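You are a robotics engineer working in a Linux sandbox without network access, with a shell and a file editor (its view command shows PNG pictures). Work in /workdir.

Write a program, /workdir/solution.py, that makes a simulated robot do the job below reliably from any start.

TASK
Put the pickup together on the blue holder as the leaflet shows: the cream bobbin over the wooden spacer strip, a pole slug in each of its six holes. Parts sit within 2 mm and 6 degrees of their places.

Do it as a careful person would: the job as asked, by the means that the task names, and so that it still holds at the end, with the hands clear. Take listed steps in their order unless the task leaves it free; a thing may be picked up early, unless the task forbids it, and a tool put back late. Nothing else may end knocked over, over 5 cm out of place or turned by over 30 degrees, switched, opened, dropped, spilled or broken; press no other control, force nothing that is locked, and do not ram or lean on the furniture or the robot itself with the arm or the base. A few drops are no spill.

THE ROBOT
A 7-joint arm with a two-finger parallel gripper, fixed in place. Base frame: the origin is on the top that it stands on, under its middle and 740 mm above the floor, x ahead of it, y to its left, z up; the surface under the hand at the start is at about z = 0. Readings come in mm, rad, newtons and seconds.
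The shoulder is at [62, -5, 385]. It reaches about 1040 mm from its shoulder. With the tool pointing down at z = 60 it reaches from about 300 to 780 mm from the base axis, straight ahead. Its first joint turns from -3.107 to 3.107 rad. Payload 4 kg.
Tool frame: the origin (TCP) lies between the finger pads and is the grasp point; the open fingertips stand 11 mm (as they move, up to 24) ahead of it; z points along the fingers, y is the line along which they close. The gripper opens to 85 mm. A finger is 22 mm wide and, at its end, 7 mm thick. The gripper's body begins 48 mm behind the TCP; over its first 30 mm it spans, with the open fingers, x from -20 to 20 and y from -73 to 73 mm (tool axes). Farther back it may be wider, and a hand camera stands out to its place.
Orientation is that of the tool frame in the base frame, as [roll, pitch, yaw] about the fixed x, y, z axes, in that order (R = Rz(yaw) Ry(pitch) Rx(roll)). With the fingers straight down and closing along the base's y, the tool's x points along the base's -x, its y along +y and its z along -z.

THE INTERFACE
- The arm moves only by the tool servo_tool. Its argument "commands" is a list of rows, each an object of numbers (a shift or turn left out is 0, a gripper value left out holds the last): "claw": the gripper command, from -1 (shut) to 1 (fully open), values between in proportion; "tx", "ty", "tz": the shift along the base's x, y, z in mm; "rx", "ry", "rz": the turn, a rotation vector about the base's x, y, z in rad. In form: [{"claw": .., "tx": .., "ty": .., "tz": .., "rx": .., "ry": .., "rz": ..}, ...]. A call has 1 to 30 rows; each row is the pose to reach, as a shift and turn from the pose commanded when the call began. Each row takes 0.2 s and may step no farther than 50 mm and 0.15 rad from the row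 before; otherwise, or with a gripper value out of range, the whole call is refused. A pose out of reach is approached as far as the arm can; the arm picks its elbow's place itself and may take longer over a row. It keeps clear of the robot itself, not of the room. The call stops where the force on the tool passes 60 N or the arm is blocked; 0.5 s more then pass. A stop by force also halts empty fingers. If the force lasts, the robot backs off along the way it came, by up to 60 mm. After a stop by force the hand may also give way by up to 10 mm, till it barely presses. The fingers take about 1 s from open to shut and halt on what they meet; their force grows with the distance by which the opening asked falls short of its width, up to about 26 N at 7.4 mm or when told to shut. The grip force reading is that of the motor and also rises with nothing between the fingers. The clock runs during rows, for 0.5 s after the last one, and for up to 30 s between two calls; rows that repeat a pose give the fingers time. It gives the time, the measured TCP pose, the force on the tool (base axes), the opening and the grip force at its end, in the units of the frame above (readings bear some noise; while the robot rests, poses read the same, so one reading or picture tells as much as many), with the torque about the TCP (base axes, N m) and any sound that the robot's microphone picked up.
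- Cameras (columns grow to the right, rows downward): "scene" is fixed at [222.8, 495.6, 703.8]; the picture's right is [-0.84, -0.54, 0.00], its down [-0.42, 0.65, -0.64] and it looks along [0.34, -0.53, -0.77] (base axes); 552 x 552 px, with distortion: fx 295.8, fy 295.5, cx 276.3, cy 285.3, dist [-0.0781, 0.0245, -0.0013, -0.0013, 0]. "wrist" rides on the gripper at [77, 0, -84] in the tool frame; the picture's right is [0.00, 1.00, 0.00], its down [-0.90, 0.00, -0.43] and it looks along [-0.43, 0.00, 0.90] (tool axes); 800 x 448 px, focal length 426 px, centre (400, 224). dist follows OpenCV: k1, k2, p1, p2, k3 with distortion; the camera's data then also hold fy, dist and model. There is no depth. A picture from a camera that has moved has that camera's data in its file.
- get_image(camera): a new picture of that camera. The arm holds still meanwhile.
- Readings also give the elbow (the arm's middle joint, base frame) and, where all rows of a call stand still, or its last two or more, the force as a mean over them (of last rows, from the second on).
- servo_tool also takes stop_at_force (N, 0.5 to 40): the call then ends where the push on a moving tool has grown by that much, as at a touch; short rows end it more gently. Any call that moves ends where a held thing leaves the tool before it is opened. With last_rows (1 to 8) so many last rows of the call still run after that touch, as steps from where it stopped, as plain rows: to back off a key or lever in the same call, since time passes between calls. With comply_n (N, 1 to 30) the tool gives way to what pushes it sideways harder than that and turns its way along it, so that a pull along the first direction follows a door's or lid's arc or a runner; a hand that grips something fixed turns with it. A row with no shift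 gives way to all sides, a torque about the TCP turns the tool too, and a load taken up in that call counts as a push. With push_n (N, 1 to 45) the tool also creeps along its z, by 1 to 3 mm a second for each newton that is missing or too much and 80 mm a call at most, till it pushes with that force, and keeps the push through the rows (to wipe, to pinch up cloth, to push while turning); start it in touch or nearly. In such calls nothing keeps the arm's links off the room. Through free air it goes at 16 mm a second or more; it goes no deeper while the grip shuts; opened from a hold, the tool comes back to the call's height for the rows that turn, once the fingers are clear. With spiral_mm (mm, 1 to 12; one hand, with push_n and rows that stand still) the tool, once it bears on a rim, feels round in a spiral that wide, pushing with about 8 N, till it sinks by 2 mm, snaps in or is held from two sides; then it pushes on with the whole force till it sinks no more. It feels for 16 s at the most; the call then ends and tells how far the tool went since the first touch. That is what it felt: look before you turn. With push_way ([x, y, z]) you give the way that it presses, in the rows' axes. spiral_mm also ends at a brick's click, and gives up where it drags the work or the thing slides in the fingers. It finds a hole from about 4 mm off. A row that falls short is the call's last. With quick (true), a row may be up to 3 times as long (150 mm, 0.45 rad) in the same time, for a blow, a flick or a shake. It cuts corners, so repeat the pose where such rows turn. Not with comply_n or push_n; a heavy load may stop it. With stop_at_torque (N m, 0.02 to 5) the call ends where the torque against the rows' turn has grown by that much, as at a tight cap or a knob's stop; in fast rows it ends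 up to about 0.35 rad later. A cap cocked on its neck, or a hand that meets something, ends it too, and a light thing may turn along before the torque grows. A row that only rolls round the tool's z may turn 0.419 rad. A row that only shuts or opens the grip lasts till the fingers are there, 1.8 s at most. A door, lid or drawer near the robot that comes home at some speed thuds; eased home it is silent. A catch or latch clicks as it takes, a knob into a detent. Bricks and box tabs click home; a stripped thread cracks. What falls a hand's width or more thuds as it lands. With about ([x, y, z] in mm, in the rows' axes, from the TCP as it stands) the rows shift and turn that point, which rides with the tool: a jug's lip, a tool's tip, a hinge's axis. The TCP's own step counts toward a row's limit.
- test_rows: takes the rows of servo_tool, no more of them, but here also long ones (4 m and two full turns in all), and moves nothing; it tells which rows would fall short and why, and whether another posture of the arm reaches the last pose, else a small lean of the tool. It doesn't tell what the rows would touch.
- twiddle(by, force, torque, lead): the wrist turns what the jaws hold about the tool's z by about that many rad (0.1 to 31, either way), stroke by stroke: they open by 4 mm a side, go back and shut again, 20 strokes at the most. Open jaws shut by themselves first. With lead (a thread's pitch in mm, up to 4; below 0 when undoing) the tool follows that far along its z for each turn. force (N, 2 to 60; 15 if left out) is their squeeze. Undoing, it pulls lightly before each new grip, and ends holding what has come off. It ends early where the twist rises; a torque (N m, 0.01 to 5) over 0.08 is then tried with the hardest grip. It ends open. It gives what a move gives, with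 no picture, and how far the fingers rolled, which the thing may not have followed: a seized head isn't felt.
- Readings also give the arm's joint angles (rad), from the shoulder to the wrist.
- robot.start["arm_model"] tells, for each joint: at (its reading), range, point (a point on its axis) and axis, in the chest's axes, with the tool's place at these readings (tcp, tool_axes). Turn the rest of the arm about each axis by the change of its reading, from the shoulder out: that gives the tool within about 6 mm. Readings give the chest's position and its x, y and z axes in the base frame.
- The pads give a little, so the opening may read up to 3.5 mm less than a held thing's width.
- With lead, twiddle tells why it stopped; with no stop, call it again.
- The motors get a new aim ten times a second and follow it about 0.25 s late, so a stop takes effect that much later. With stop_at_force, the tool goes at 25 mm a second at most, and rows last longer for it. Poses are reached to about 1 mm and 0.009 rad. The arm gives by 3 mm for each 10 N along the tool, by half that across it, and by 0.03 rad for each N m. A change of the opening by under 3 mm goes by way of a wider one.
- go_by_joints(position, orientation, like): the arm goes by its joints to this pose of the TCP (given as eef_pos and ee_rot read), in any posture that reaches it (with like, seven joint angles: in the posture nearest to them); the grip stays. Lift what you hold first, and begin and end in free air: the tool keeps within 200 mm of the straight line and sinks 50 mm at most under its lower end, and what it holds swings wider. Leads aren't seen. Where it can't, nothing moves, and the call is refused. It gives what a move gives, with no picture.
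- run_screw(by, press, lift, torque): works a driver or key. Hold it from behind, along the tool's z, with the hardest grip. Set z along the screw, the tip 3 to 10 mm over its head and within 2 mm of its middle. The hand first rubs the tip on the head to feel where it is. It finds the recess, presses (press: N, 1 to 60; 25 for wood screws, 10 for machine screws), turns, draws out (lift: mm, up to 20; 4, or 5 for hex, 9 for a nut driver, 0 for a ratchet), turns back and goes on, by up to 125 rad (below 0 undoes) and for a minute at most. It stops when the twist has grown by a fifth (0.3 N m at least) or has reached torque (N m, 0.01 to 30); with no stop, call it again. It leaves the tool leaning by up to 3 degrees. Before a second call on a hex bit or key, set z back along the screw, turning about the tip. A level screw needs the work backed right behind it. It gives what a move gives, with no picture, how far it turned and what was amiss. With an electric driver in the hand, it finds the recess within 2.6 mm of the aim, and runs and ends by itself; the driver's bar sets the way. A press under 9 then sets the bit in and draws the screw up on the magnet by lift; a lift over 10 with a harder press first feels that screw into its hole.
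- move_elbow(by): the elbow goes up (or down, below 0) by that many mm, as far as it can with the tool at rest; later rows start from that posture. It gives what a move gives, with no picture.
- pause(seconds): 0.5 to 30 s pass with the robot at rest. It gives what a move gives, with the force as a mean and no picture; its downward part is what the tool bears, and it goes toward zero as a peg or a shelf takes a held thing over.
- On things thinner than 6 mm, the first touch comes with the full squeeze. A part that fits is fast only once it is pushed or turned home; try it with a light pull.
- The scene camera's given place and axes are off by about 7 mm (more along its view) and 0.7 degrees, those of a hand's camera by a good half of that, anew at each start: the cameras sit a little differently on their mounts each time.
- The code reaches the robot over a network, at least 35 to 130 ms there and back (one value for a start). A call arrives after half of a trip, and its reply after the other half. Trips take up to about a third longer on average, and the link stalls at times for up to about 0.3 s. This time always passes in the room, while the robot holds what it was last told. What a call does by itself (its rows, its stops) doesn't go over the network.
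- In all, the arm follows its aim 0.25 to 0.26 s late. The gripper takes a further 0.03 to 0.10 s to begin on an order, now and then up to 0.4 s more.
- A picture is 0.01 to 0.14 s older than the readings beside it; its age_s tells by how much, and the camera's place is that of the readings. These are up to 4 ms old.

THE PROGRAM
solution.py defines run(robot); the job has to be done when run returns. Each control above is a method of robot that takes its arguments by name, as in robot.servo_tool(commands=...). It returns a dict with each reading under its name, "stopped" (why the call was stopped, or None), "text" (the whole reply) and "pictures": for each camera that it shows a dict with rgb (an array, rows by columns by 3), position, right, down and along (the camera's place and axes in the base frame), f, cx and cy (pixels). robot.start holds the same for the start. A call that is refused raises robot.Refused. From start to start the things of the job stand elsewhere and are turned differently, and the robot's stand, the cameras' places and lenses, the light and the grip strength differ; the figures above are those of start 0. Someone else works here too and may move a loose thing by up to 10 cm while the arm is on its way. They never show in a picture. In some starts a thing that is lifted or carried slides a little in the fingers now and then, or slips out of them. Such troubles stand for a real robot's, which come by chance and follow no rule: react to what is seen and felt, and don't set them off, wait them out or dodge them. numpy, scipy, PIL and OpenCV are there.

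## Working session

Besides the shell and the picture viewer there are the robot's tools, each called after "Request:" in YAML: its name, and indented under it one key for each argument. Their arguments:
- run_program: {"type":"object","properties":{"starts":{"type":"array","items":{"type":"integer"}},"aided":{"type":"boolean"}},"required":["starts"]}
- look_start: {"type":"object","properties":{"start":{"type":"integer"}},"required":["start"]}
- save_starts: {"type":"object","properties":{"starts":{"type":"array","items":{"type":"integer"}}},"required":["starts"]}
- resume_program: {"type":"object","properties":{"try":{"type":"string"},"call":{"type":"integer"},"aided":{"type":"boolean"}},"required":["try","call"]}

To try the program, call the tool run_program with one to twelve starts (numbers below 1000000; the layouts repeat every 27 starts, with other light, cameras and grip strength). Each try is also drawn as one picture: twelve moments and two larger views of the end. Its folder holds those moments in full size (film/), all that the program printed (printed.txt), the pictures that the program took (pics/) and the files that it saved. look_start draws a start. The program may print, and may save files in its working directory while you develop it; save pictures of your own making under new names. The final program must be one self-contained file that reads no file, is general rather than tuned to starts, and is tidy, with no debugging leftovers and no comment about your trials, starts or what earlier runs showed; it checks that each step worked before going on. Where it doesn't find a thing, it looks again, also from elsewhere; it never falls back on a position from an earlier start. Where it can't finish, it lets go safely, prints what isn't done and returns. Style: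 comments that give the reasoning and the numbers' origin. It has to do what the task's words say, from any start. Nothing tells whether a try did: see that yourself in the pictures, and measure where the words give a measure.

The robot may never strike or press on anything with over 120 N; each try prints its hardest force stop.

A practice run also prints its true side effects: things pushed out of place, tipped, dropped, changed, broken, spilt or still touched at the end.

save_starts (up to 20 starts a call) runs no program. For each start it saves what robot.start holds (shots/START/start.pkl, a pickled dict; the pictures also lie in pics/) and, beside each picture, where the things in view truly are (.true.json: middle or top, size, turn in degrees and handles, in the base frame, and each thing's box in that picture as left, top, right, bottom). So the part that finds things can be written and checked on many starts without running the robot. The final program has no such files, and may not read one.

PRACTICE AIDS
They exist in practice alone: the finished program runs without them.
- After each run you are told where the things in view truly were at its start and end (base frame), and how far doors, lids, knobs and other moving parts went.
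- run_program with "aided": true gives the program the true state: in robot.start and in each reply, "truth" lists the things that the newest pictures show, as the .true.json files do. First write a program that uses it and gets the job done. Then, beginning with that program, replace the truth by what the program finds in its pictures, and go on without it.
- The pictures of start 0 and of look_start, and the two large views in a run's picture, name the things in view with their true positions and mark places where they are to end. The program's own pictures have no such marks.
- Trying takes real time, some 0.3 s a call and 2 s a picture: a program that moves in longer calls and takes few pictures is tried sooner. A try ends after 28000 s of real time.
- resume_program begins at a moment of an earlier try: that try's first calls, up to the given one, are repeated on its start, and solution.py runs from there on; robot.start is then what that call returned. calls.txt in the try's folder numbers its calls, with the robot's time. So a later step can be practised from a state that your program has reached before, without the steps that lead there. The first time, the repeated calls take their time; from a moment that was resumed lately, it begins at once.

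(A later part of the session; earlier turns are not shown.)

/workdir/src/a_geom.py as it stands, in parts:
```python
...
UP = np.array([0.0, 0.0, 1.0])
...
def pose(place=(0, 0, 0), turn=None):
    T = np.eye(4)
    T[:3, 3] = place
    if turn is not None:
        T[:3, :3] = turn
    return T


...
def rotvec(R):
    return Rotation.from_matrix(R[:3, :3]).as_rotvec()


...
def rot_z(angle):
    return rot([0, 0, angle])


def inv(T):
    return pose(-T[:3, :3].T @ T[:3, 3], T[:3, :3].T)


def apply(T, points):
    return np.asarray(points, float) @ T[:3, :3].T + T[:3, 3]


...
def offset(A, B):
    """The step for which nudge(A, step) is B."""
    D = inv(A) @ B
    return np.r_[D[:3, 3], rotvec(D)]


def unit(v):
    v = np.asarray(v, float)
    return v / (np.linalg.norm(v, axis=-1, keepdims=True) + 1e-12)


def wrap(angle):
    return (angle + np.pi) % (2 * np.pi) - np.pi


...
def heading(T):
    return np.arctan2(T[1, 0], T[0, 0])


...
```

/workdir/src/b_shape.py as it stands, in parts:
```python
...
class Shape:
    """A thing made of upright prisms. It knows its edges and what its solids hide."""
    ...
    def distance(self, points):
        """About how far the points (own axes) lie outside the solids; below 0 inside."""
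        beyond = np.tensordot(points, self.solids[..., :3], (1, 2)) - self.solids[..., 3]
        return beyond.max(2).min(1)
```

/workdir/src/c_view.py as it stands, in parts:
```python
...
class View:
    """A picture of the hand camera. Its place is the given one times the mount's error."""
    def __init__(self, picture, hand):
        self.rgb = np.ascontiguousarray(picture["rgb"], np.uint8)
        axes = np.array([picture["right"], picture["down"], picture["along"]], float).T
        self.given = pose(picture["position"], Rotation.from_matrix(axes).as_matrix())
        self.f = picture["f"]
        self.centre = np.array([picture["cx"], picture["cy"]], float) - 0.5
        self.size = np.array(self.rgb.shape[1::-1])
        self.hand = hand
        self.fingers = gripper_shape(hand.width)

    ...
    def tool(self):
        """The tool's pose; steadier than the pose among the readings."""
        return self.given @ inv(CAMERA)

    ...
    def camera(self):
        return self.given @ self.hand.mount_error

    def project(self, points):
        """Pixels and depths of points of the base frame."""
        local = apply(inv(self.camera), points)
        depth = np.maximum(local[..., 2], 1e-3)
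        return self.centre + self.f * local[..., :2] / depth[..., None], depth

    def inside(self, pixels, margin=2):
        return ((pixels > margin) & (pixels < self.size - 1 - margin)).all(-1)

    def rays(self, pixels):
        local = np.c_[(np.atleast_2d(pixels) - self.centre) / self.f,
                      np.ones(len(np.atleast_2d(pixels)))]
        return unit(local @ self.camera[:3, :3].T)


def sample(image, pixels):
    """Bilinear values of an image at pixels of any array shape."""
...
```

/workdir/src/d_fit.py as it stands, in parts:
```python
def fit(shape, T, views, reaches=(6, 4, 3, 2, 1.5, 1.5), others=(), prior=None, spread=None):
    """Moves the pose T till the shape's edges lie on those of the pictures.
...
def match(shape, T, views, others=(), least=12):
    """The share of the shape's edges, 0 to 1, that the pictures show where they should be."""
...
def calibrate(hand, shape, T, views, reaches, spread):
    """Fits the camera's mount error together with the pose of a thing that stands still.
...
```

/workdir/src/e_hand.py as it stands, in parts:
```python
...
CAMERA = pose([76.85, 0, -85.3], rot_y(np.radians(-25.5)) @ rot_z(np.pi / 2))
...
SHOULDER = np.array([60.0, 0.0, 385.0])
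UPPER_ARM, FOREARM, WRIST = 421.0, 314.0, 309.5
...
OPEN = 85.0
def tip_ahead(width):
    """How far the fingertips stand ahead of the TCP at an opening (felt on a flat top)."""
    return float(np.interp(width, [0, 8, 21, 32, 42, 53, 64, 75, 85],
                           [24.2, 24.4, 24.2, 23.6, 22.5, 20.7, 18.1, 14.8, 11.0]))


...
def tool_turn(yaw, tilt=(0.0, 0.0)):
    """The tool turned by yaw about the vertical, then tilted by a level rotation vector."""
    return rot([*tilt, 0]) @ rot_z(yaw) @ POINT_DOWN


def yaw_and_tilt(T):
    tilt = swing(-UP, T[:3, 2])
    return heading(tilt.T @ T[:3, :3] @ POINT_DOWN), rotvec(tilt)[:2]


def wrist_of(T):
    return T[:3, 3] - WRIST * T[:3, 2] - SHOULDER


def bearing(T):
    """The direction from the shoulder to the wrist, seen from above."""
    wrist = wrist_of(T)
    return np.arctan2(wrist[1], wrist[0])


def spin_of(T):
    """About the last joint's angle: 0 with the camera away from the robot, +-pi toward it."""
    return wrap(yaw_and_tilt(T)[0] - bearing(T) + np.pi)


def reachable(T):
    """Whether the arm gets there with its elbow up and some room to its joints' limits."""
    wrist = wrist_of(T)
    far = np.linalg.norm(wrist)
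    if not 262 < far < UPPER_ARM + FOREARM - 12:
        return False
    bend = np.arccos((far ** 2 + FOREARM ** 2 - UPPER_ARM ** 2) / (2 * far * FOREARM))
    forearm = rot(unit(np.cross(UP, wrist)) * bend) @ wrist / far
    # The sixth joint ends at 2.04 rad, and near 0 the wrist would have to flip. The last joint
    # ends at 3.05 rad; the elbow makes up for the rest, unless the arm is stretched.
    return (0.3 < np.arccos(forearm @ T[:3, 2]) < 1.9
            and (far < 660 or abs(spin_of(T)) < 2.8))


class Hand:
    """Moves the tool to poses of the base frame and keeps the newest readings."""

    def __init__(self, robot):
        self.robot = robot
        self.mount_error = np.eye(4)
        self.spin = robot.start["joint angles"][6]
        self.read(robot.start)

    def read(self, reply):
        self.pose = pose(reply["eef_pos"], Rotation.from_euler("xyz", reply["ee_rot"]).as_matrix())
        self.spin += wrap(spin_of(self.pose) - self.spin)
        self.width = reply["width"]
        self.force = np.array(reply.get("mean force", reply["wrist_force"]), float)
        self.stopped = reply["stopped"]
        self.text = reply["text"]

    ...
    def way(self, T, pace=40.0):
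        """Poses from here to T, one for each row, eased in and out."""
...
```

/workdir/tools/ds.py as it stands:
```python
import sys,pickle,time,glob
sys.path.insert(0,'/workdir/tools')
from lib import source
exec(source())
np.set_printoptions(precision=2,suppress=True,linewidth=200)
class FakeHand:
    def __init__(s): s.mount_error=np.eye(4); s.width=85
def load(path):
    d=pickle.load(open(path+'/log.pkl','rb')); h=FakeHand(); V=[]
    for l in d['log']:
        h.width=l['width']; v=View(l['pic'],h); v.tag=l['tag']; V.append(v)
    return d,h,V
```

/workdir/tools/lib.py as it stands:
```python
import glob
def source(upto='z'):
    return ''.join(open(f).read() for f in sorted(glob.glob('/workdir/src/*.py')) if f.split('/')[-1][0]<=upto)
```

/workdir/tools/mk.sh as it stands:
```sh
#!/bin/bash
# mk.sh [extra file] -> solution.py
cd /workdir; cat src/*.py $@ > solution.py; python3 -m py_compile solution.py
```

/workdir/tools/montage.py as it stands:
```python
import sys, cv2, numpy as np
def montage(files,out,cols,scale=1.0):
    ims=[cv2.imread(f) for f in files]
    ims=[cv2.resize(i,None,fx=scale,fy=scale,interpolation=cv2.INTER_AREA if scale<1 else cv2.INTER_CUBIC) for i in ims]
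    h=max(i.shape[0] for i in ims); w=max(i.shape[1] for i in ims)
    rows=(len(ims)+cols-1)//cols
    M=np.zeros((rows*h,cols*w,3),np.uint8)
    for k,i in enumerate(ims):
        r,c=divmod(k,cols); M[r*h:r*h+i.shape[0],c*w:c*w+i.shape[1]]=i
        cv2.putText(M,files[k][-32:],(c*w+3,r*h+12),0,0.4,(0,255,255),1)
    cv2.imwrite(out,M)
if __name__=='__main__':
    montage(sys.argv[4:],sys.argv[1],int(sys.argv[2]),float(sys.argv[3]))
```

```bash
cd /workdir; cat > /tmp/t.py <<'E'
exec(open('/workdir/tools/ds.py').read())
st=pickle.load(open('shots/0/start.pkl','rb')); p=st['pictures']['scene']; print({k:v for k,v in p.items() if k!='rgb'})
K=np.array([[p['f'],0,p['cx']],[0,p['fy'],p['cy']],[0,0,1]]); R=np.array([p['right'],p['down'],p['along']]).T
for px in ((393,410),(505,464),(438,300),(527,372)):
    u=cv2.undistortPoints(np.array([[px]],float),K,np.array(p['dist']))[0,0]; r=R@np.r_[u,1]; c=np.array(p['position'])
    print(px,c+r*(100-c[2])/r[2])
print(st['arm_model'])
E
python3 /tmp/t.py; python3 tools/montage.py pics/m.png 3 1.0 shots/{1,3,4}/pics/000_scene.png
```

```text
{'position': array([222.8, 495.6, 703.8]), 'right': array([-0.84, -0.54,  0.  ]), 'down': array([-0.42,  0.65, -0.64]), 'along': array([ 0.34, -0.53, -0.77]), 'f': 295.8, 'cx': 276.3, 'cy': 285.3, 'fy': 295.5, 'dist': array([-0.08,  0.02, -0.  , -0.  ,  0.  ]), 'model': 'radial', 'age_s': 0.026}
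(393, 410) [120.4  222.87 100.  ]
(505, 464) [-92.57 207.81 100.  ]
(438, 300) [ 112.03 -108.89  100.  ]
(527, 372) [-112.8   -14.43  100.  ]
{'at': [0.37158, 0.63617, 0.93742, 1.48545, -0.52255, 1.28474, -2.52095], 'range': [[-3.05433, 3.05433], [-2.19911, 2.19911], [-3.05433, 3.05433], [0.03491, 2.53073], [-3.05433, 3.05433], [-2.04204, 2.04204], [-3.05433, 3.05433]], 'point': [[60.0, 0.0, -128.3], [62.0, -5.0, 0.0], [180.7, 34.4, 169.3], [299.7, 84.8, 335.4], [464.9, -26.4, 273.6], [547.7, -85.3, 243.8], [547.8, -85.2, 76.3]], 'axis': [[0.0, 0.0, 1.0], [-0.363, 0.9318, 0.0], [-0.5536, -0.2157, -0.8044], [0.3892, 0.7869, -0.4789], [-0.7808, 0.5577, 0.2818], [0.5812, 0.8137, 0.0001], [-0.0003, 0.0001, 1.0]], 'slides': [False, False, False, False, False, False, False], 'tcp': [547.9, -85.2, -65.7], 'tool_axes': [[-1.0, -0.0004, -0.0003], [-0.0004, 1.0, -0.0001], [0.0003, -0.0001, -1.0]]}
```

View /workdir/pics/m.png

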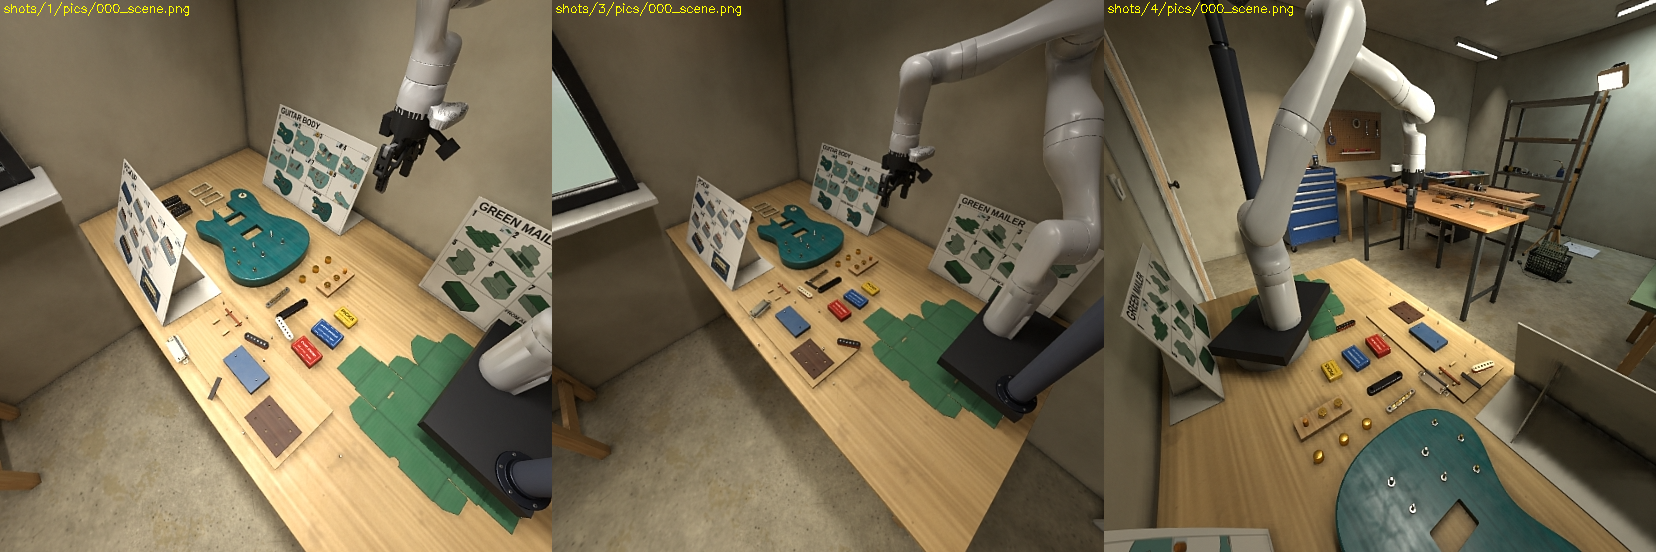

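```bash
cd /workdir; python3 - <<'E'
s=open('src/e_hand.py').read()
a=s.index('class Hand:')
s=s[:a]+'''def way(A, spin, B, pace=40.0):
    """Poses from A to B, one for each row, eased in and out; and the last joint's angle at B.

    spin is that angle at A. The joint never goes by way of its end stop.
    """
    (yaw, tilt_a), (_, tilt_b) = yaw_and_tilt(A), yaw_and_tilt(B)
    spin_b = spin + wrap(spin_of(B) - spin)
    if abs(spin_b) > np.pi + 0.1:
        spin_b = spin_of(B)
    turn = spin_b - spin + wrap(bearing(B) - bearing(A))
    shift = B[:3, 3] - A[:3, 3]
    # A row may turn by 0.15 rad; easing makes the middle rows a fifth longer.
    angle = np.hypot(turn, np.linalg.norm(tilt_b - tilt_a))
    count = int(np.ceil(max(np.linalg.norm(shift) / pace, angle / 0.115, 1e-6)))
    share = np.arange(1, count + 1) / count
    share -= 0.2 * np.sin(2 * np.pi * share) / (2 * np.pi)
    return [pose(A[:3, 3] + s * shift, tool_turn(yaw + s * turn, tilt_a + s * (tilt_b - tilt_a)))
            for s in share], spin_b


class Hand:
    """Moves the tool to poses of the base frame and keeps the newest readings."""

    def __init__(self, robot):
        self.robot = robot
        self.mount_error = np.eye(4)
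        self.spin = robot.start["joint angles"][6]
        self.read(robot.start)

    def read(self, reply):
        self.pose = pose(reply["eef_pos"], Rotation.from_euler("xyz", reply["ee_rot"]).as_matrix())
        self.spin += wrap(spin_of(self.pose) - self.spin)
        self.width = reply["width"]
        self.force = np.array(reply["wrist_force"], float)
        self.stopped = reply["stopped"]
        self.reply = reply

    def look(self):
        view = View(self.robot.get_image(camera="wrist")["pictures"]["wrist"], self)
        self.pose = view.tool
        return view

    def servo(self, poses, **options):
        rows = [np.r_[T[:3, 3] - self.pose[:3, 3], rotvec(T[:3, :3] @ self.pose[:3, :3].T)]
                for T in poses]
        commands = [dict(zip(("tx", "ty", "tz", "rx", "ry", "rz"), map(float, row)))
                    for row in rows]
        self.read(self.robot.servo_tool(commands=commands, **options))

    def follow(self, poses):
        """Through free air along the poses. Tells whether the tool got to the last one."""
        # Rows are turns from the call's start, so that one call has to stay under half a turn.
        for part in np.array_split(np.arange(len(poses)), -(-len(poses) // 22)):
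            ahead = [poses[k] for k in part]
            self.servo(way(self.pose, self.spin, ahead[0], 45)[0][:8] + ahead[1:])
            if self.stopped:
                break
        miss = offset(self.pose, poses[-1])
        return np.linalg.norm(miss[:3]) < 6 and np.linalg.norm(miss[3:]) < 0.04

    def go(self, T, pace=40.0):
        return self.follow(way(self.pose, self.spin, T, pace)[0])

    def feel(self, shift, step=1.0, force=2.5):
        """Moves by a shift in short rows till the tool touches something; tells whether it did.

        A plain call lands with a fresh error of about 0.5 mm, a complying one doesn't.
        """
        left, start = np.linalg.norm(shift), self.pose.copy()
        count = max(1, int(round(left / step)))
        for part in np.array_split(np.arange(count), -(-count // 30)):
            self.servo([pose(self.pose[:3, 3] + np.multiply(shift, (k + 1) / count),
                             self.pose[:3, :3]) for k in range(len(part))],
                       stop_at_force=force, comply_n=20)
            if self.stopped:
                return True
        return False

    def grip(self, width):
        claw = float(np.clip(width / (OPEN / 2) - 1, -1, 1))
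        self.read(self.robot.servo_tool(commands=[{"claw": claw}]))
'''
open('src/e_hand.py','w').write(s)
E
cat > src/g_bench.py <<'E'


# ---------------------------------------------------------------------------------------------
# The workplace, and moves that keep clear of it.
# ---------------------------------------------------------------------------------------------

# Spheres round the hand and the wrist, outlined from the scene camera: tool's x, y, z, radius.
BODY = np.array([(0, 50, -50, 26), (0, -50, -50, 26), (81, 0, -97, 28), (0, 0, -110, 45),
                 (-50, 0, -105, 28), (56, 30, -150, 25), (56, -30, -150, 25), (0, 0, -180, 48),
                 (0, 0, -260, 50), (0, 0, -320, 55)], float)
STAND = Shape().box((-125, 125), (-115, 230), (0, 105))   # the plate that the arm stands on
EASEL = Shape().box((-720, -225), (-125, 125), (-10, 262))  # where the leaflet may be, by the board
CRUISE = 62.0   # over the tallest things about: the guitar (45 mm), the finished pickup (53 mm)
HIGH = 310.0    # over the easels, which are 265 mm tall


class Setback(Exception):
    """A step didn't work out."""


def aimed(point, far, yaw, tilt, pixel=(0, 0)):
    """The tool's pose in which the camera has the point so far off, so far off its middle."""
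    R = tool_turn(yaw, tilt)
    return pose(point - R @ apply(CAMERA, far * unit([pixel[0], pixel[1], 426])), R)


class Bench:
    """What is known of the workplace, and the ways to move and look about in it."""

    def __init__(self, robot):
        self.hand = Hand(robot)
        self.holder = None
        self.tall = [(STAND, np.eye(4))]
        self.views = []

    def fingertips(self, T):
        half = self.hand.width / 2 + 7
        return apply(T, [(x, y, tip_ahead(self.hand.width)) for x in (-11, 11)
                         for y in (-half, half)])

    def lowest(self, T):
        return min(self.fingertips(T)[:, 2].min(), (apply(T, BODY[:, :3])[:, 2] - BODY[:, 3]).min())

    def room(self, T):
        """The gap between the hand at T and the tall things."""
        points = np.vstack([apply(T, BODY[:, :3]), self.fingertips(T)])
        radii = np.r_[BODY[:, 3], np.full(4, 8)]
        return min((shape.distance(apply(inv(place), points)) - radii).min()
                   for shape, place in self.tall)

    def route(self, T, floor):
        """The rows of the shortest way to T that crosses over the floor height, or None."""
        here = self.hand.pose
        least = min(12, self.room(here) - 1, self.room(T) - 1)
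        detours = [[]]
        if self.holder is not None:
            detours += [[pose(apply(self.holder, [40, 40, 130]), end[:3, :3]) for end in (here, T)]]
        for height in (floor, floor + 80, HIGH):
            for detour in detours:
                stops = [end.copy() for end in (here, *detour, T)]
                for stop in stops:
                    stop[2, 3] += max(0, height - self.lowest(stop))
                poses, last, spin = [], here, self.hand.spin
                for stop in (*stops, T):
                    if np.abs(stop - last).max() > 1e-6:
                        leg, spin = way(last, spin, stop)
                        poses, last = poses + leg, stop
                if all(self.room(P) >= least and within_reach(P) for P in poses):
                    return poses
        return None

    def travel(self, T, floor=CRUISE):
        poses = self.route(T, floor)
        if poses is None:
            raise Setback("no free way")
        if poses and not self.hand.follow(poses):
            raise Setback("the arm didn't get there")

    def look(self):
        self.views.append(self.hand.look())
        return self.views[-1]

    def look_at(self, point, far, yaw, pitch=0.2, roll=0.0, pixel=(0, -40), floor=CRUISE):
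        """Takes a picture of a point from about the wanted pose; None if there is no such pose.

        With pitch 0 the tool points down, with 0.44 the camera does. A roll moves the camera
        aside. The upper part of the picture is the one that the fingers leave free.
        """
        wanted = rot_z(yaw)[:2, :2] @ [roll, pitch]
        for turn, tilt, farther in VIEW_CHOICES:
            T = aimed(point, far + farther, yaw + turn, rot_z(turn)[:2, :2] @ wanted + tilt, pixel)
            if reachable(T) and self.lowest(T) >= floor - 8 and self.room(T) > 15:
                try:
                    self.travel(T, min(floor, self.lowest(T)))
                except Setback:
                    return None
                return self.look()
        return None

    def yaw_for(self, point, spin):
        """The tool's yaw over a point, for an angle of the last joint."""
        return spin + np.arctan2(point[1], point[0] - SHOULDER[0]) - np.pi


# Ways to depart from a wanted view, the least first: turn, tilt, more distance.
VIEW_CHOICES = sorted(
    ((turn, size * np.array([np.cos(angle), np.sin(angle)]), farther)
     for turn in (0, 0.3, -0.3, 0.7, -0.7, 1.2, -1.2, 1.8, -1.8, 2.5, -2.5, np.pi)
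     for size in (0, 0.12, 0.25, 0.4)
     for angle in (np.arange(8) * np.pi / 4 if size else [0])
     for farther in (0, 25, 60, 110)),
    key=lambda c: 0.5 * abs(c[0]) + 2 * np.linalg.norm(c[1]) + c[2] / 100)
E
python3 - <<'E'
s=open('/workdir/src/e_hand.py').read()
s=s.replace('''def reachable(T):
    """Whether the arm gets there with its elbow up and some room to its joints' limits."""
''','''def within_reach(T):
    return 250 < np.linalg.norm(wrist_of(T)) < UPPER_ARM + FOREARM - 4


def reachable(T):
    """Whether the arm gets there with its elbow up and some room to its joints' limits."""
''')
open('/workdir/src/e_hand.py','w').write(s)
E
cat > src/h_holder.py <<'E'


# ---------------------------------------------------------------------------------------------
# Finding the holder, and calibrating the hand camera on it.
# ---------------------------------------------------------------------------------------------

def blobs(mask, least):
    """The pixels (column, row) of each connected patch of a mask that has at least so many."""
    labels, _ = ndimage.label(mask)
    for label, box in enumerate(ndimage.find_objects(labels), 1):
        rows, columns = np.nonzero(labels[box] == label)
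        if len(rows) >= least:
            yield np.c_[columns + box[1].start, rows + box[0].start]


def on_level(eye, rays, z):
    """Where rays from an eye meet the height z."""
    return eye + rays * ((z - eye[2]) / np.minimum(rays[..., 2:], -0.05))


def bluish(rgb):
    """Blue paint; unlike the teal guitar, it has less green than blue."""
    red, green, blue = np.moveaxis(cv2.blur(rgb.astype(np.float32), (3, 3)) + 5, 2, 0)
    return (blue > 1.12 * red) & (blue > 1.04 * green)


def frame_of(points):
    """Middle, length, width and direction of the least rectangle round points, from above."""
    middle, (a, b), angle = cv2.minAreaRect(points[:, :2].astype(np.float32))
    return np.array(middle), max(a, b), min(a, b), np.radians(angle + 90 * (b > a))


def blue_places(picture):
    """Where the scene camera shows blue on the bench, the likeliest for the holder first."""
    axes = np.array([picture["right"], picture["down"], picture["along"]], float)
    places = []
    for pixels in blobs(bluish(picture["rgb"]), 25):
        local = np.c_[(pixels - [picture["cx"], picture["cy"]]) / picture["f"],
                      np.ones(len(pixels))]
        points = on_level(np.array(picture["position"], float), unit(local @ axes), 20)
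        middle, length, width, _ = frame_of(points)
        if 250 < np.linalg.norm(middle) < 850 and length < 200:
            places.append((abs(length - 112) + abs(width - 60), np.r_[middle, 20]))
    return [place for _, place in sorted(places, key=lambda p: p[0])]


def holder_in(view):
    """The holder's pose if a picture shows it, with the brown rack on its +x side."""
    eye, best = view.camera[:3, 3], (0.3, None)
    for pixels in blobs(bluish(view.rgb), 600):
        middle, length, width, angle = frame_of(on_level(eye, view.rays(pixels), 20))
        if not (95 < length < 140 and 50 < width < 90):
            continue
        for turn in (angle, angle + np.pi):
            T = fit(HOLDER, pose([*middle, BOARD_TOP], rot_z(turn)), [view], (10, 8, 6, 4, 3, 2),
                    spread=[20, 20, 3, 0.005, 0.005, 0.2])
            rack, _ = view.project(apply(T, [(x, y, 4) for x in (95, 120, 160, 185)
                                             for y in (-65, -35, -5)]))
            board, _ = view.project(apply(T, [(-x, -y, 0) for x in (75, 95, 140, 185)
                                              for y in (-40, 0, 45)]))
            if min(view.inside(rack).sum(), view.inside(board).sum()) < 4:
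                continue
            rack, board = (np.median(sample(view.image, p[view.inside(p)]), 0)
                           for p in (rack, board))
            # The rack is brown: much darker than the board, and unlike the fingers not grey.
            if rack[1] < 0.75 * board[1] and rack[0] > 1.1 * rack[2]:
                best = max(best, (match(HOLDER, T, [view]), T), key=lambda b: b[0])
    return best[1]


def find_holder(bench, scene):
    """Looks from high up at whatever is blue, and then all round."""
    hand = bench.hand
    start = hand.pose[:3, 3] * [1, 1, 0]
    round_about = [start + rot_z(k * np.pi / 4) @ [230, 0, 0] for k in range(8)]
    ahead = [rot_z(angle) @ [550, 0, 0] for angle in (0, 0.5, -0.5, 1)]
    for place in blue_places(scene)[:4] + ahead + round_about:
        for spin in (1.5, 0.3):
            yaw = bench.yaw_for(place, spin * np.sign(hand.spin))
            view = bench.look_at(place, 440, yaw, floor=HIGH)
            T = holder_in(view) if view else None
            if T is not None:
                return pose([*T[:2, 3], BOARD_TOP], rot_z(heading(T)))
    raise Setback("the blue holder was not found")


def calibrate_on_holder(bench, reaches):
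    # The holder stands level, and its height is known from the touch.
    bench.holder = calibrate(bench.hand, HOLDER, bench.holder, bench.views, reaches,
                             [20, 20, 0.02, 1e-4, 1e-4, 0.1])


def measure_holder(bench):
    """Pictures from all round, near and far, tell the mount's error; a touch tells the height."""
    hand, side = bench.hand, np.sign(bench.hand.spin)
    top = apply(bench.holder, [0, 0, HOLDER_TOP])
    for spin, far, pitch, pixel in ((2.4, 300, 0.2, (-190, -90)), (1.5, 185, 0.35, (150, -60)),
                                    (0.5, 200, -0.25, (-120, -60)), (-0.5, 300, 0.2, (190, -90)),
                                    (-1.5, 185, 0.3, (-140, -60)), (-2.4, 175, -0.15, (100, -40))):
        bench.look_at(top, far, bench.yaw_for(top, side * spin), pitch, pixel=pixel)
    calibrate_on_holder(bench, (24, 20, 16, 12, 8, 6, 4, 3, 2, 2))
    hand.grip(0)
    yaw = min((heading(bench.holder) + k * np.pi / 2 for k in range(4)),
              key=lambda y: abs(wrap(y - bench.yaw_for(top, -side * 1.7))))
    bench.travel(pose(apply(bench.holder, [0, 0, HOLDER_TOP + tip_ahead(0) + 8]), tool_turn(yaw)))
    if not hand.feel(-16 * UP):
        raise Setback("the holder's top was not felt")
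    bench.holder[2, 3] = hand.look().tool[2, 3] - tip_ahead(0) - HOLDER_TOP
    print('touch', bench.holder[2, 3], hand.force, hand.reply['text'])
    hand.go(pose(hand.pose[:3, 3] + 40 * UP, hand.pose[:3, :3]))
    hand.grip(OPEN)
    calibrate_on_holder(bench, (4, 3, 2, 2, 1.5, 1.5))


def survey(bench):
    """Pictures of the board and a hand's width round it, each place from several sides."""
    side = np.sign(bench.hand.spin)
    for y, spin, sense in ((145, 1.7, 1), (35, 0, -1), (-75, -1.7, 1)):
        for x in (-205, -110, -15, 80, 175, 270)[::sense]:
            point = apply(bench.holder, [x, y, 0])
            bench.look_at(point, 245, bench.yaw_for(point, side * spin))
    calibrate_on_holder(bench, (3, 2, 1.5, 1.5))
E
cat > tools/survey_run.py <<'E'

import pickle, time
class Spy:
    def __init__(s,robot): s.r=robot; s.truth={}; s.start=robot.start; s.Refused=robot.Refused; s.note(robot.start)
    def note(s,g):
        for t in g.get('truth',[]) or []:
            s.truth[(t['name'],tuple(t['centre']))]=t
        return g
    def __getattr__(s,k):
        f=getattr(s.r,k)
        return lambda **a: s.note(f(**a))
def dump(bench,spy,name='log.pkl'):
    log=[dict(jpg=cv2.imencode('.png',v.rgb)[1],given=v.given,f=v.f,centre=v.centre,width=v.width) for v in bench.views]
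    pickle.dump(dict(log=log,truth=list(spy.truth.values()),holder=bench.holder,mount=bench.hand.mount_error),open(name,'wb'))
def run(robot):
    robot=Spy(robot); bench=Bench(robot); t=time.time()
    try:
        bench.holder=find_holder(bench,robot.start['pictures']['scene'])
        print('found after',len(bench.views),bench.holder[:3,3],np.degrees(heading(bench.holder)))
        bench.tall.append((EASEL,bench.holder))
        for x in (-260,):
            p=apply(bench.holder,[x,0,0])
            bench.look_at(p,440,bench.yaw_for(p,2.0*np.sign(bench.hand.spin)),floor=HIGH)
        measure_holder(bench)
        print(len(bench.views),offset(np.eye(4),bench.hand.mount_error).round(4),bench.holder[:3,3],np.degrees(heading(bench.holder)))
        survey(bench)
        print(len(bench.views),offset(np.eye(4),bench.hand.mount_error).round(4),bench.holder[:3,3],np.degrees(heading(bench.holder)),bench.hand.reply['clock'],time.time()-t)
    finally:
        dump(bench,robot)
E
sed -i 's/        self.fingers = gripper_shape(hand.width)/        self.width = hand.width\n        self.fingers = gripper_shape(hand.width)/' src/c_view.py
tools/mk.sh tools/survey_run.py
cat > /tmp/t.py <<'E'
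exec(open('/workdir/tools/ds.py').read())
for s in range(27):
    st=pickle.load(open(f'shots/{s}/start.pkl','rb'))
    print(s,[p[:2].round().tolist() for p in blue_places(st['pictures']['scene'])])
for r in (0,3):
    d,h,V=load(f'runs/012_start{r}')
    for v in V[:6]:
        T=holder_in(v); print(r,None if T is None else (T[:3,3],np.degrees(heading(T))))
E
python3 /tmp/t.py
```

```text
0 [[616.0, -63.0], [406.0, -168.0]]
1 [[469.0, 385.0], [405.0, 165.0]]
2 [[470.0, 394.0], [405.0, 178.0]]
3 [[517.0, 388.0], [449.0, 170.0]]
4 [[465.0, 99.0], [264.0, -16.0]]
5 [[473.0, 398.0], [409.0, 184.0]]
6 [[470.0, 397.0], [408.0, 184.0]]
7 [[471.0, 382.0], [407.0, 165.0]]
8 [[456.0, 405.0], [385.0, 193.0]]
9 [[617.0, -48.0], [415.0, -153.0]]
10 [[518.0, 382.0], [447.0, 168.0]]
11 [[467.0, 393.0], [398.0, 174.0]]
12 [[405.0, 168.0]]
13 [[486.0, 388.0], [417.0, 171.0]]
14 [[619.0, -56.0], [426.0, -168.0]]
15 [[484.0, 390.0], [418.0, 172.0]]
16 [[523.0, 398.0], [458.0, 182.0]]
17 [[609.0, -46.0], [404.0, -139.0]]
18 [[626.0, -52.0], [423.0, -156.0]]
19 [[473.0, 395.0], [405.0, 182.0]]
20 [[473.0, 388.0], [408.0, 176.0]]
21 [[593.0, -72.0], [391.0, -169.0]]
22 [[458.0, 403.0], [397.0, 189.0]]
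23 [[634.0, -56.0], [428.0, -164.0]]
24 [[513.0, 404.0], [447.0, 193.0], [824.0, 185.0], [748.0, 45.0], [822.0, 33.0], [809.0, -1.0], [781.0, 11.0], [790.0, 103.0], [757.0, 5.0], [808.0, 89.0], [742.0, 18.0], [725.0, -1.0], [794.0, 45.0], [756.0, 209.0], [816.0, 228.0], [811.0, 148.0]]
25 [[454.0, 407.0], [388.0, 196.0]]
26 [[606.0, -41.0], [411.0, -144.0]]
0 (array([617.1 , -55.73,   6.13]), np.float64(135.38779838866654))
0 (array([618.28, -51.77,   6.87]), np.float64(135.24282383419262))
0 None
0 (array([612.4 , -47.74,  11.76]), np.float64(135.31588423459786))
0 (array([608.52, -47.88,   8.39]), np.float64(135.0907207666362))
0 (array([605.74, -54.83,   6.85]), np.float64(135.3095752801599))
3 (array([520.79, 386.23,   2.49]), np.float64(179.5223657013089))
3 None
3 (array([512.39, 389.71,  -2.17]), np.float64(179.54421170760932))
3 (array([515.62, 401.9 ,   7.59]), np.float64(179.7815382459171))
3 None
3 (array([529.59, 397.95,   8.79]), np.float64(179.79010791160957))
```

Request:
run_program:
  starts: [1,4,12]
  aided: true

```text
start 1: the program ran to its end; ended at 69 s after 59 calls; force stops 0; side effects: none; picture: runs/013_start1/film.png
truly, at the start (base frame, mm): pickup baseplate middle [636.0, 495.0, 11.0], turned -3.0 degrees; bar magnet middle [484.0, 480.0, 11.0], turned -60.0 degrees; spacer strip middle [610.0, 331.0, 19.0], turned 180.0 degrees; black bobbin middle [513.0, 327.0, 15.0], turned -160.0 degrees; cream bobbin middle [492.0, 248.0, 13.0], turned 172.0 degrees; pole slug middle [668.0, 322.0, 16.0], turned -110.0 degrees; pole slug middle [497.0, 288.0, 7.0], turned 68.0 degrees; pole slug middle [590.0, 299.0, 7.0], turned -129.0 degrees; switch tip middle [510.0, -20.0, 23.0], turned -180.0 degrees; thumbwheel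 middle [510.0, 20.0, 25.0], turned 180.0 degrees; thumbwheel middle [510.0, 60.0, 25.0], turned 180.0 degrees; thumbwheel block middle [510.0, 20.0, 15.0], turned -180.0 degrees; dome knob middle [583.0, -26.0, 9.0], turned -180.0 degrees; dome knob middle [583.0, 32.0, 9.0], turned -180.0 degrees; pick tin middle [405.0, 96.0, 9.0], turned 178.0 degrees; dome knob middle [583.0, 90.0, 9.0], turned -180.0 degrees
truly, at the end (base frame, mm): pickup baseplate middle [636.0, 495.0, 11.0], turned -3.0 degrees; bar magnet middle [484.0, 480.0, 11.0], turned -60.0 degrees; spacer strip middle [610.0, 331.0, 19.0], turned 180.0 degrees; black bobbin middle [513.0, 327.0, 15.0], turned -160.0 degrees; cream bobbin middle [492.0, 248.0, 13.0], turned 172.0 degrees; pole slug middle [187.0, 364.0, 7.0], turned -13.0 degrees; green mailer left front ear middle [217.0, 256.0, 2.0], turned to -0.0 degrees (shut 90.0, open 0.0); green mailer front wall middle [100.0, 257.0, 2.0], turned to 0.0 degrees (shut 90.0, open 0.0); pickup parts board middle [470.0, 395.0, 9.0], turned 180.0 degrees; pickup holder middle [470.0, 395.0, 20.0], turned -180.0 degrees; green mailer right front ear middle [-17.0, 256.0, 2.0], turned to -0.0 degrees (shut 90.0, open 0.0); green mailer left outer wall middle [229.0, 175.0, 2.0], turned to -0.0 degrees (shut 90.0, open 0.0); green mailer middle [100.0, 175.0, 2.0], turned 180.0 degrees; green mailer left wall top middle [263.0, 175.0, 2.0], turned to -0.0 degrees (shut 90.0, open 0.0); knob box middle [405.0, 250.0, 11.0], turned 176.0 degrees; green mailer left inner wall middle [296.0, 175.0, 2.0], turned to -0.0 degrees (shut 90.0, open 0.0)
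truly, parts that move: green mailer left inner wall turns from 90 (shut) to 0 (open) degrees: -0 at the start, -0 to -0 on the way, -0 at the end; green mailer left front ear turns from 90 (shut) to 0 (open) degrees: -0 at the start, -0 to -0 on the way, -0 at the end; green mailer left wall top turns from 90 (shut) to 0 (open) degrees: -0 at the start, -0 to -0 on the way, -0 at the end; green mailer left outer wall turns from 90 (shut) to 0 (open) degrees: -0 at the start, -0 to -0 on the way, -0 at the end; green mailer front wall turns from 90 (shut) to 0 (open) degrees: 0 at the start, 0 to 0 on the way, 0 at the end; green mailer left back ear turns from 90 (shut) to 0 (open) degrees: 0 at the start, 0 to 0 on the way, 0 at the end; green mailer back wall turns from 90 (shut) to 0 (open) degrees: -0 at the start, -0 to -0 on the way, -0 at the end; green mailer right front ear turns from 90 (shut) to 0 (open) degrees: -0 at the start, -0 to -0 on the way, -0 at the end
found after 1 [471.20849273 391.84522617   8.7       ] -179.43338041428063
touch 8.591840593725085 [-0.6 -0.2  1. ] clock: 28.2
eef_pos: [466.4, 394.7, 48.7]
ee_rot: [-3.142, 0.0, -3.142]
wrist_force: [-0.6, -0.2, 1.0]
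ft_torque: [-0.03, 0.02, 0.02]
width: 0.0
gripper_force: 29.5
joint angles: [0.382, 1.21, -0.782, 1.377, 0.948, 0.948, 1.742]
elbow: [427.6, 141.0, 541.0]
joints allow a turn about the tool's z of: [6.109, -1.396]
chest position: [-0.1, -0.0, 384.8]
chest axes: [[1.0, 0.0, 0.0], [0.0, 1.0, 0.0], [0.0, 0.0, 1.0]]
stopped in row 11: the force on the tool changed by as much as was asked; the commanded pose now lies on the row's line, as far along as the tool got
8 [-1.9658e+00  3.5080e-01  4.8026e+00 -5.8000e-03 -2.0000e-03 -1.0000e-03] [470.1500386  395.28407229   8.58944762] -179.96301055140273
25 [-2.0173e+00  4.5220e-01  4.8786e+00 -5.4000e-03 -2.3000e-03 -2.0000e-04] [470.19489684 395.24765799   8.5871896 ] 179.99495749493363 69.0 70.03657579421997

start 4: the program ran to its end; ended at 68 s after 58 calls; force stops 0; side effects: none; picture: runs/013_start4/film.png
truly, at the start (base frame, mm): pickup baseplate middle [484.0, -71.0, 11.0], turned 140.0 degrees; bar magnet middle [579.0, -61.0, 16.0], turned -34.0 degrees; spacer strip middle [524.0, -56.0, 19.0], turned 135.0 degrees; black bobbin middle [203.0, 111.0, 8.0], turned -132.0 degrees; cream bobbin middle [619.0, -11.0, 15.0], turned -152.0 degrees; pole slug middle [327.0, 326.0, 7.0], turned -22.0 degrees; pole slug middle [619.0, 97.0, 7.0], turned 42.0 degrees; pole slug middle [332.0, 90.0, 2.0], turned 138.0 degrees; pole slug middle [577.0, 26.0, 16.0], turned -167.0 degrees; pole slug middle [506.0, 162.0, 16.0], turned 80.0 degrees; pole slug middle [475.0, 247.0, 7.0], turned -134.0 degrees; pickup holder middle [470.0, 89.0, 20.0], turned 135.0 degrees; pickup parts board middle [470.0, 89.0, 9.0], turned 135.0 degrees; green mailer left front ear middle [150.0, 193.0, 2.0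], turned to -0.0 degrees (shut 90.0, open 0.0); green mailer front wall middle [78.0, 286.0, 2.0], turned to 0.0 degrees (shut 90.0, open 0.0)
truly, at the end (base frame, mm): pickup baseplate middle [484.0, -71.0, 11.0], turned 140.0 degrees; bar magnet middle [579.0, -61.0, 16.0], turned -34.0 degrees; spacer strip middle [524.0, -56.0, 19.0], turned 135.0 degrees; black bobbin middle [203.0, 111.0, 8.0], turned -132.0 degrees; cream bobbin middle [619.0, -11.0, 15.0], turned -152.0 degrees; pole slug middle [327.0, 326.0, 7.0], turned -22.0 degrees; pole slug middle [332.0, 90.0, 2.0], turned 138.0 degrees; pole slug middle [475.0, 247.0, 7.0], turned -134.0 degrees; green mailer left front ear middle [150.0, 193.0, 2.0], turned to -0.0 degrees (shut 90.0, open 0.0); pickup parts board middle [470.0, 89.0, 9.0], turned 135.0 degrees; pickup holder middle [470.0, 89.0, 20.0], turned 135.0 degrees; green mailer front wall middle [78.0, 286.0, 2.0], turned to 0.0 degrees (shut 90.0, open 0.0); knob box middle [322.0, 32.0, 11.0], turned 131.0 degrees; green mailer left outer wall middle [93.0, 134.0, 2.0], turned to -0.0 degrees (shut 90.0, open 0.0); green mailer left wall top middle [114.0, 108.0, 2.0], turned to -0.0 degrees (shut 90.0, open 0.0); green mailer left inner wall middle [134.0, 82.0, 2.0], turned to 0.0 degrees (shut 90.0, open 0.0)
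truly, parts that move: green mailer left front ear turns from 90 (shut) to 0 (open) degrees: -0 at the start, -0 to -0 on the way, -0 at the end; green mailer front wall turns from 90 (shut) to 0 (open) degrees: 0 at the start, 0 to 0 on the way, 0 at the end; green mailer left inner wall turns from 90 (shut) to 0 (open) degrees: 0 at the start, 0 to 0 on the way, 0 at the end; green mailer left wall top turns from 90 (shut) to 0 (open) degrees: -0 at the start, -0 to -0 on the way, -0 at the end; green mailer left outer wall turns from 90 (shut) to 0 (open) degrees: -0 at the start, -0 to -0 on the way, -0 at the end; green mailer right front ear turns from 90 (shut) to 0 (open) degrees: -0 at the start, -0 to -0 on the way, -0 at the end
found after 1 [466.27108128  86.69754426   8.7       ] 134.82368350891855
touch 8.738400072014944 [-0.5 -0.7  0.2] clock: 30.1
eef_pos: [470.7, 89.3, 48.8]
ee_rot: [3.14, 0.002, -0.789]
wrist_force: [-0.5, -0.7, 0.2]
ft_torque: [-0.04, -0.05, -0.02]
width: 0.2
gripper_force: 29.0
joint angles: [0.791, 1.077, 0.897, 1.974, -1.257, 0.81, 0.089]
elbow: [329.4, 259.0, 581.3]
joints allow a turn about the tool's z of: [3.142, -5.061]
chest position: [0.0, -0.2, 384.7]
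chest axes: [[1.0, 0.0, 0.0], [0.0, 1.0, 0.0], [0.0, 0.0, 1.0]]
stopped in row 10: the force on the tool changed by as much as was asked; the commanded pose now lies on the row's line, as far along as the tool got
8 [ 2.5070e+00 -2.8050e-01  1.6489e+00  1.5000e-03  4.6000e-03 -2.0000e-04] [470.08143051  88.6306927    8.74547041] 135.0090502690662
26 [ 2.6688e+00 -1.2990e-01  1.8686e+00  2.5000e-03  4.5000e-03 -6.0000e-04] [470.10056481  88.57118406   8.75404473] 135.0322258879041 67.4 70.92655205726624

start 12: the program ran to its end; ended at 91 s after 74 calls; force stops 0; side effects: none; picture: runs/013_start12/film.png
truly, at the start (base frame, mm): pickup baseplate middle [583.0, 477.0, 16.0], turned -69.0 degrees; bar magnet middle [311.0, 262.0, 2.0], turned 55.0 degrees; spacer strip middle [610.0, 331.0, 19.0], turned 180.0 degrees; black bobbin middle [180.0, 350.0, 6.0], turned 180.0 degrees; cream bobbin middle [470.0, 331.0, 15.0], turned 180.0 degrees; pole slug middle [352.0, 479.0, 16.0], turned 91.0 degrees; pole slug middle [452.0, 500.0, 2.0], turned 12.0 degrees; pole slug middle [314.0, 345.0, 16.0], turned 82.0 degrees; pole slug middle [460.0, 295.0, 7.0], turned -11.0 degrees; pole slug middle [420.0, 509.0, 7.0], turned 162.0 degrees; green mailer left front ear middle [217.0, 256.0, 2.0], turned to -0.0 degrees (shut 90.0, open 0.0); green mailer front wall middle [100.0, 257.0, 2.0], turned to 0.0 degrees (shut 90.0, open 0.0); green mailer middle [100.0, 175.0, 2.0], turned 180.0 degrees; green mailer left outer wall middle [229.0, 175.0, 2.0], turned to -0.0 degrees (shut 90.0, open 0.0); green mailer left wall top middle [263.0, 175.0, 2.0], turned to -0.0 degrees (shut 90.0, open 0.0); green mailer left inner wall middle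 [296.0, 175.0, 2.0], turned to -0.0 degrees (shut 90.0, open 0.0)
truly, at the end (base frame, mm): pickup baseplate middle [583.0, 477.0, 16.0], turned -69.0 degrees; bar magnet middle [311.0, 262.0, 2.0], turned 55.0 degrees; spacer strip middle [610.0, 331.0, 19.0], turned 180.0 degrees; black bobbin middle [180.0, 350.0, 6.0], turned 180.0 degrees; cream bobbin middle [470.0, 331.0, 15.0], turned 180.0 degrees; pole slug middle [352.0, 479.0, 16.0], turned 91.0 degrees; green mailer left front ear middle [217.0, 256.0, 2.0], turned to -0.0 degrees (shut 90.0, open 0.0); green mailer front wall middle [100.0, 257.0, 2.0], turned to 0.0 degrees (shut 90.0, open 0.0); pickup parts board middle [470.0, 395.0, 9.0], turned 180.0 degrees; pickup holder middle [470.0, 395.0, 20.0], turned 180.0 degrees; knob box middle [405.0, 250.0, 11.0], turned 176.0 degrees; green mailer left outer wall middle [229.0, 175.0, 2.0], turned to -0.0 degrees (shut 90.0, open 0.0); green mailer left wall top middle [263.0, 175.0, 2.0], turned to -0.0 degrees (shut 90.0, open 0.0); green mailer left inner wall middle [296.0, 175.0, 2.0], turned to -0.0 degrees (shut 90.0, open 0.0); green mailer middle [100.0, 175.0, 2.0], turned 180.0 degrees; green mailer right front ear middle [-17.0, 256.0, 2.0], turned to -0.0 degrees (shut 90.0, open 0.0)
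truly, parts that move: green mailer left front ear turns from 90 (shut) to 0 (open) degrees: -0 at the start, -0 to -0 on the way, -0 at the end; green mailer front wall turns from 90 (shut) to 0 (open) degrees: 0 at the start, 0 to 0 on the way, 0 at the end; green mailer left outer wall turns from 90 (shut) to 0 (open) degrees: -0 at the start, -0 to -0 on the way, -0 at the end; green mailer left wall top turns from 90 (shut) to 0 (open) degrees: -0 at the start, -0 to -0 on the way, -0 at the end; green mailer left inner wall turns from 90 (shut) to 0 (open) degrees: -0 at the start, -0 to -0 on the way, -0 at the end; green mailer left back ear turns from 90 (shut) to 0 (open) degrees: 0 at the start, 0 to 0 on the way, 0 at the end; green mailer back wall turns from 90 (shut) to 0 (open) degrees: -0 at the start, -0 to -0 on the way, -0 at the end; green mailer right front ear turns from 90 (shut) to 0 (open) degrees: -0 at the start, -0 to -0 on the way, -0 at the end
found after 7 [475.19343819 393.21172671   8.7       ] -179.72470639568152
touch 8.547580063532852 [-0.1  0.3 -0.2] clock: 54.1
eef_pos: [469.2, 395.3, 48.7]
ee_rot: [-3.14, 0.0, -1.569]
wrist_force: [-0.1, 0.3, -0.2]
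ft_torque: [0.0, 0.0, -0.03]
width: 0.1
gripper_force: 18.4
joint angles: [1.171, 1.171, 0.787, 1.408, -0.927, 0.953, -1.71]
elbow: [217.6, 358.8, 544.6]
joints allow a turn about the tool's z of: [1.396, -6.109]
chest position: [0.1, -0.0, 384.8]
chest axes: [[1.0, 0.0, 0.0], [0.0, 1.0, 0.0], [0.0, 0.0, 1.0]]
stops so far: 2
stopped in row 12: the force on the tool changed by as much as was asked; the commanded pose now lies on the row's line, as far along as the tool got
14 [ 3.5200e-01 -5.1020e+00 -1.1587e+00 -1.0000e-03 -2.3000e-03  2.1000e-03] [470.08230394 394.59577009   8.55334688] -179.99612781497953
32 [ 6.6560e-01 -5.1132e+00 -8.3780e-01 -1.2000e-03 -3.1000e-03  1.8000e-03] [470.0821671  394.45909791   8.56280338] -179.9751603567996 90.5 90.75890231132507
```

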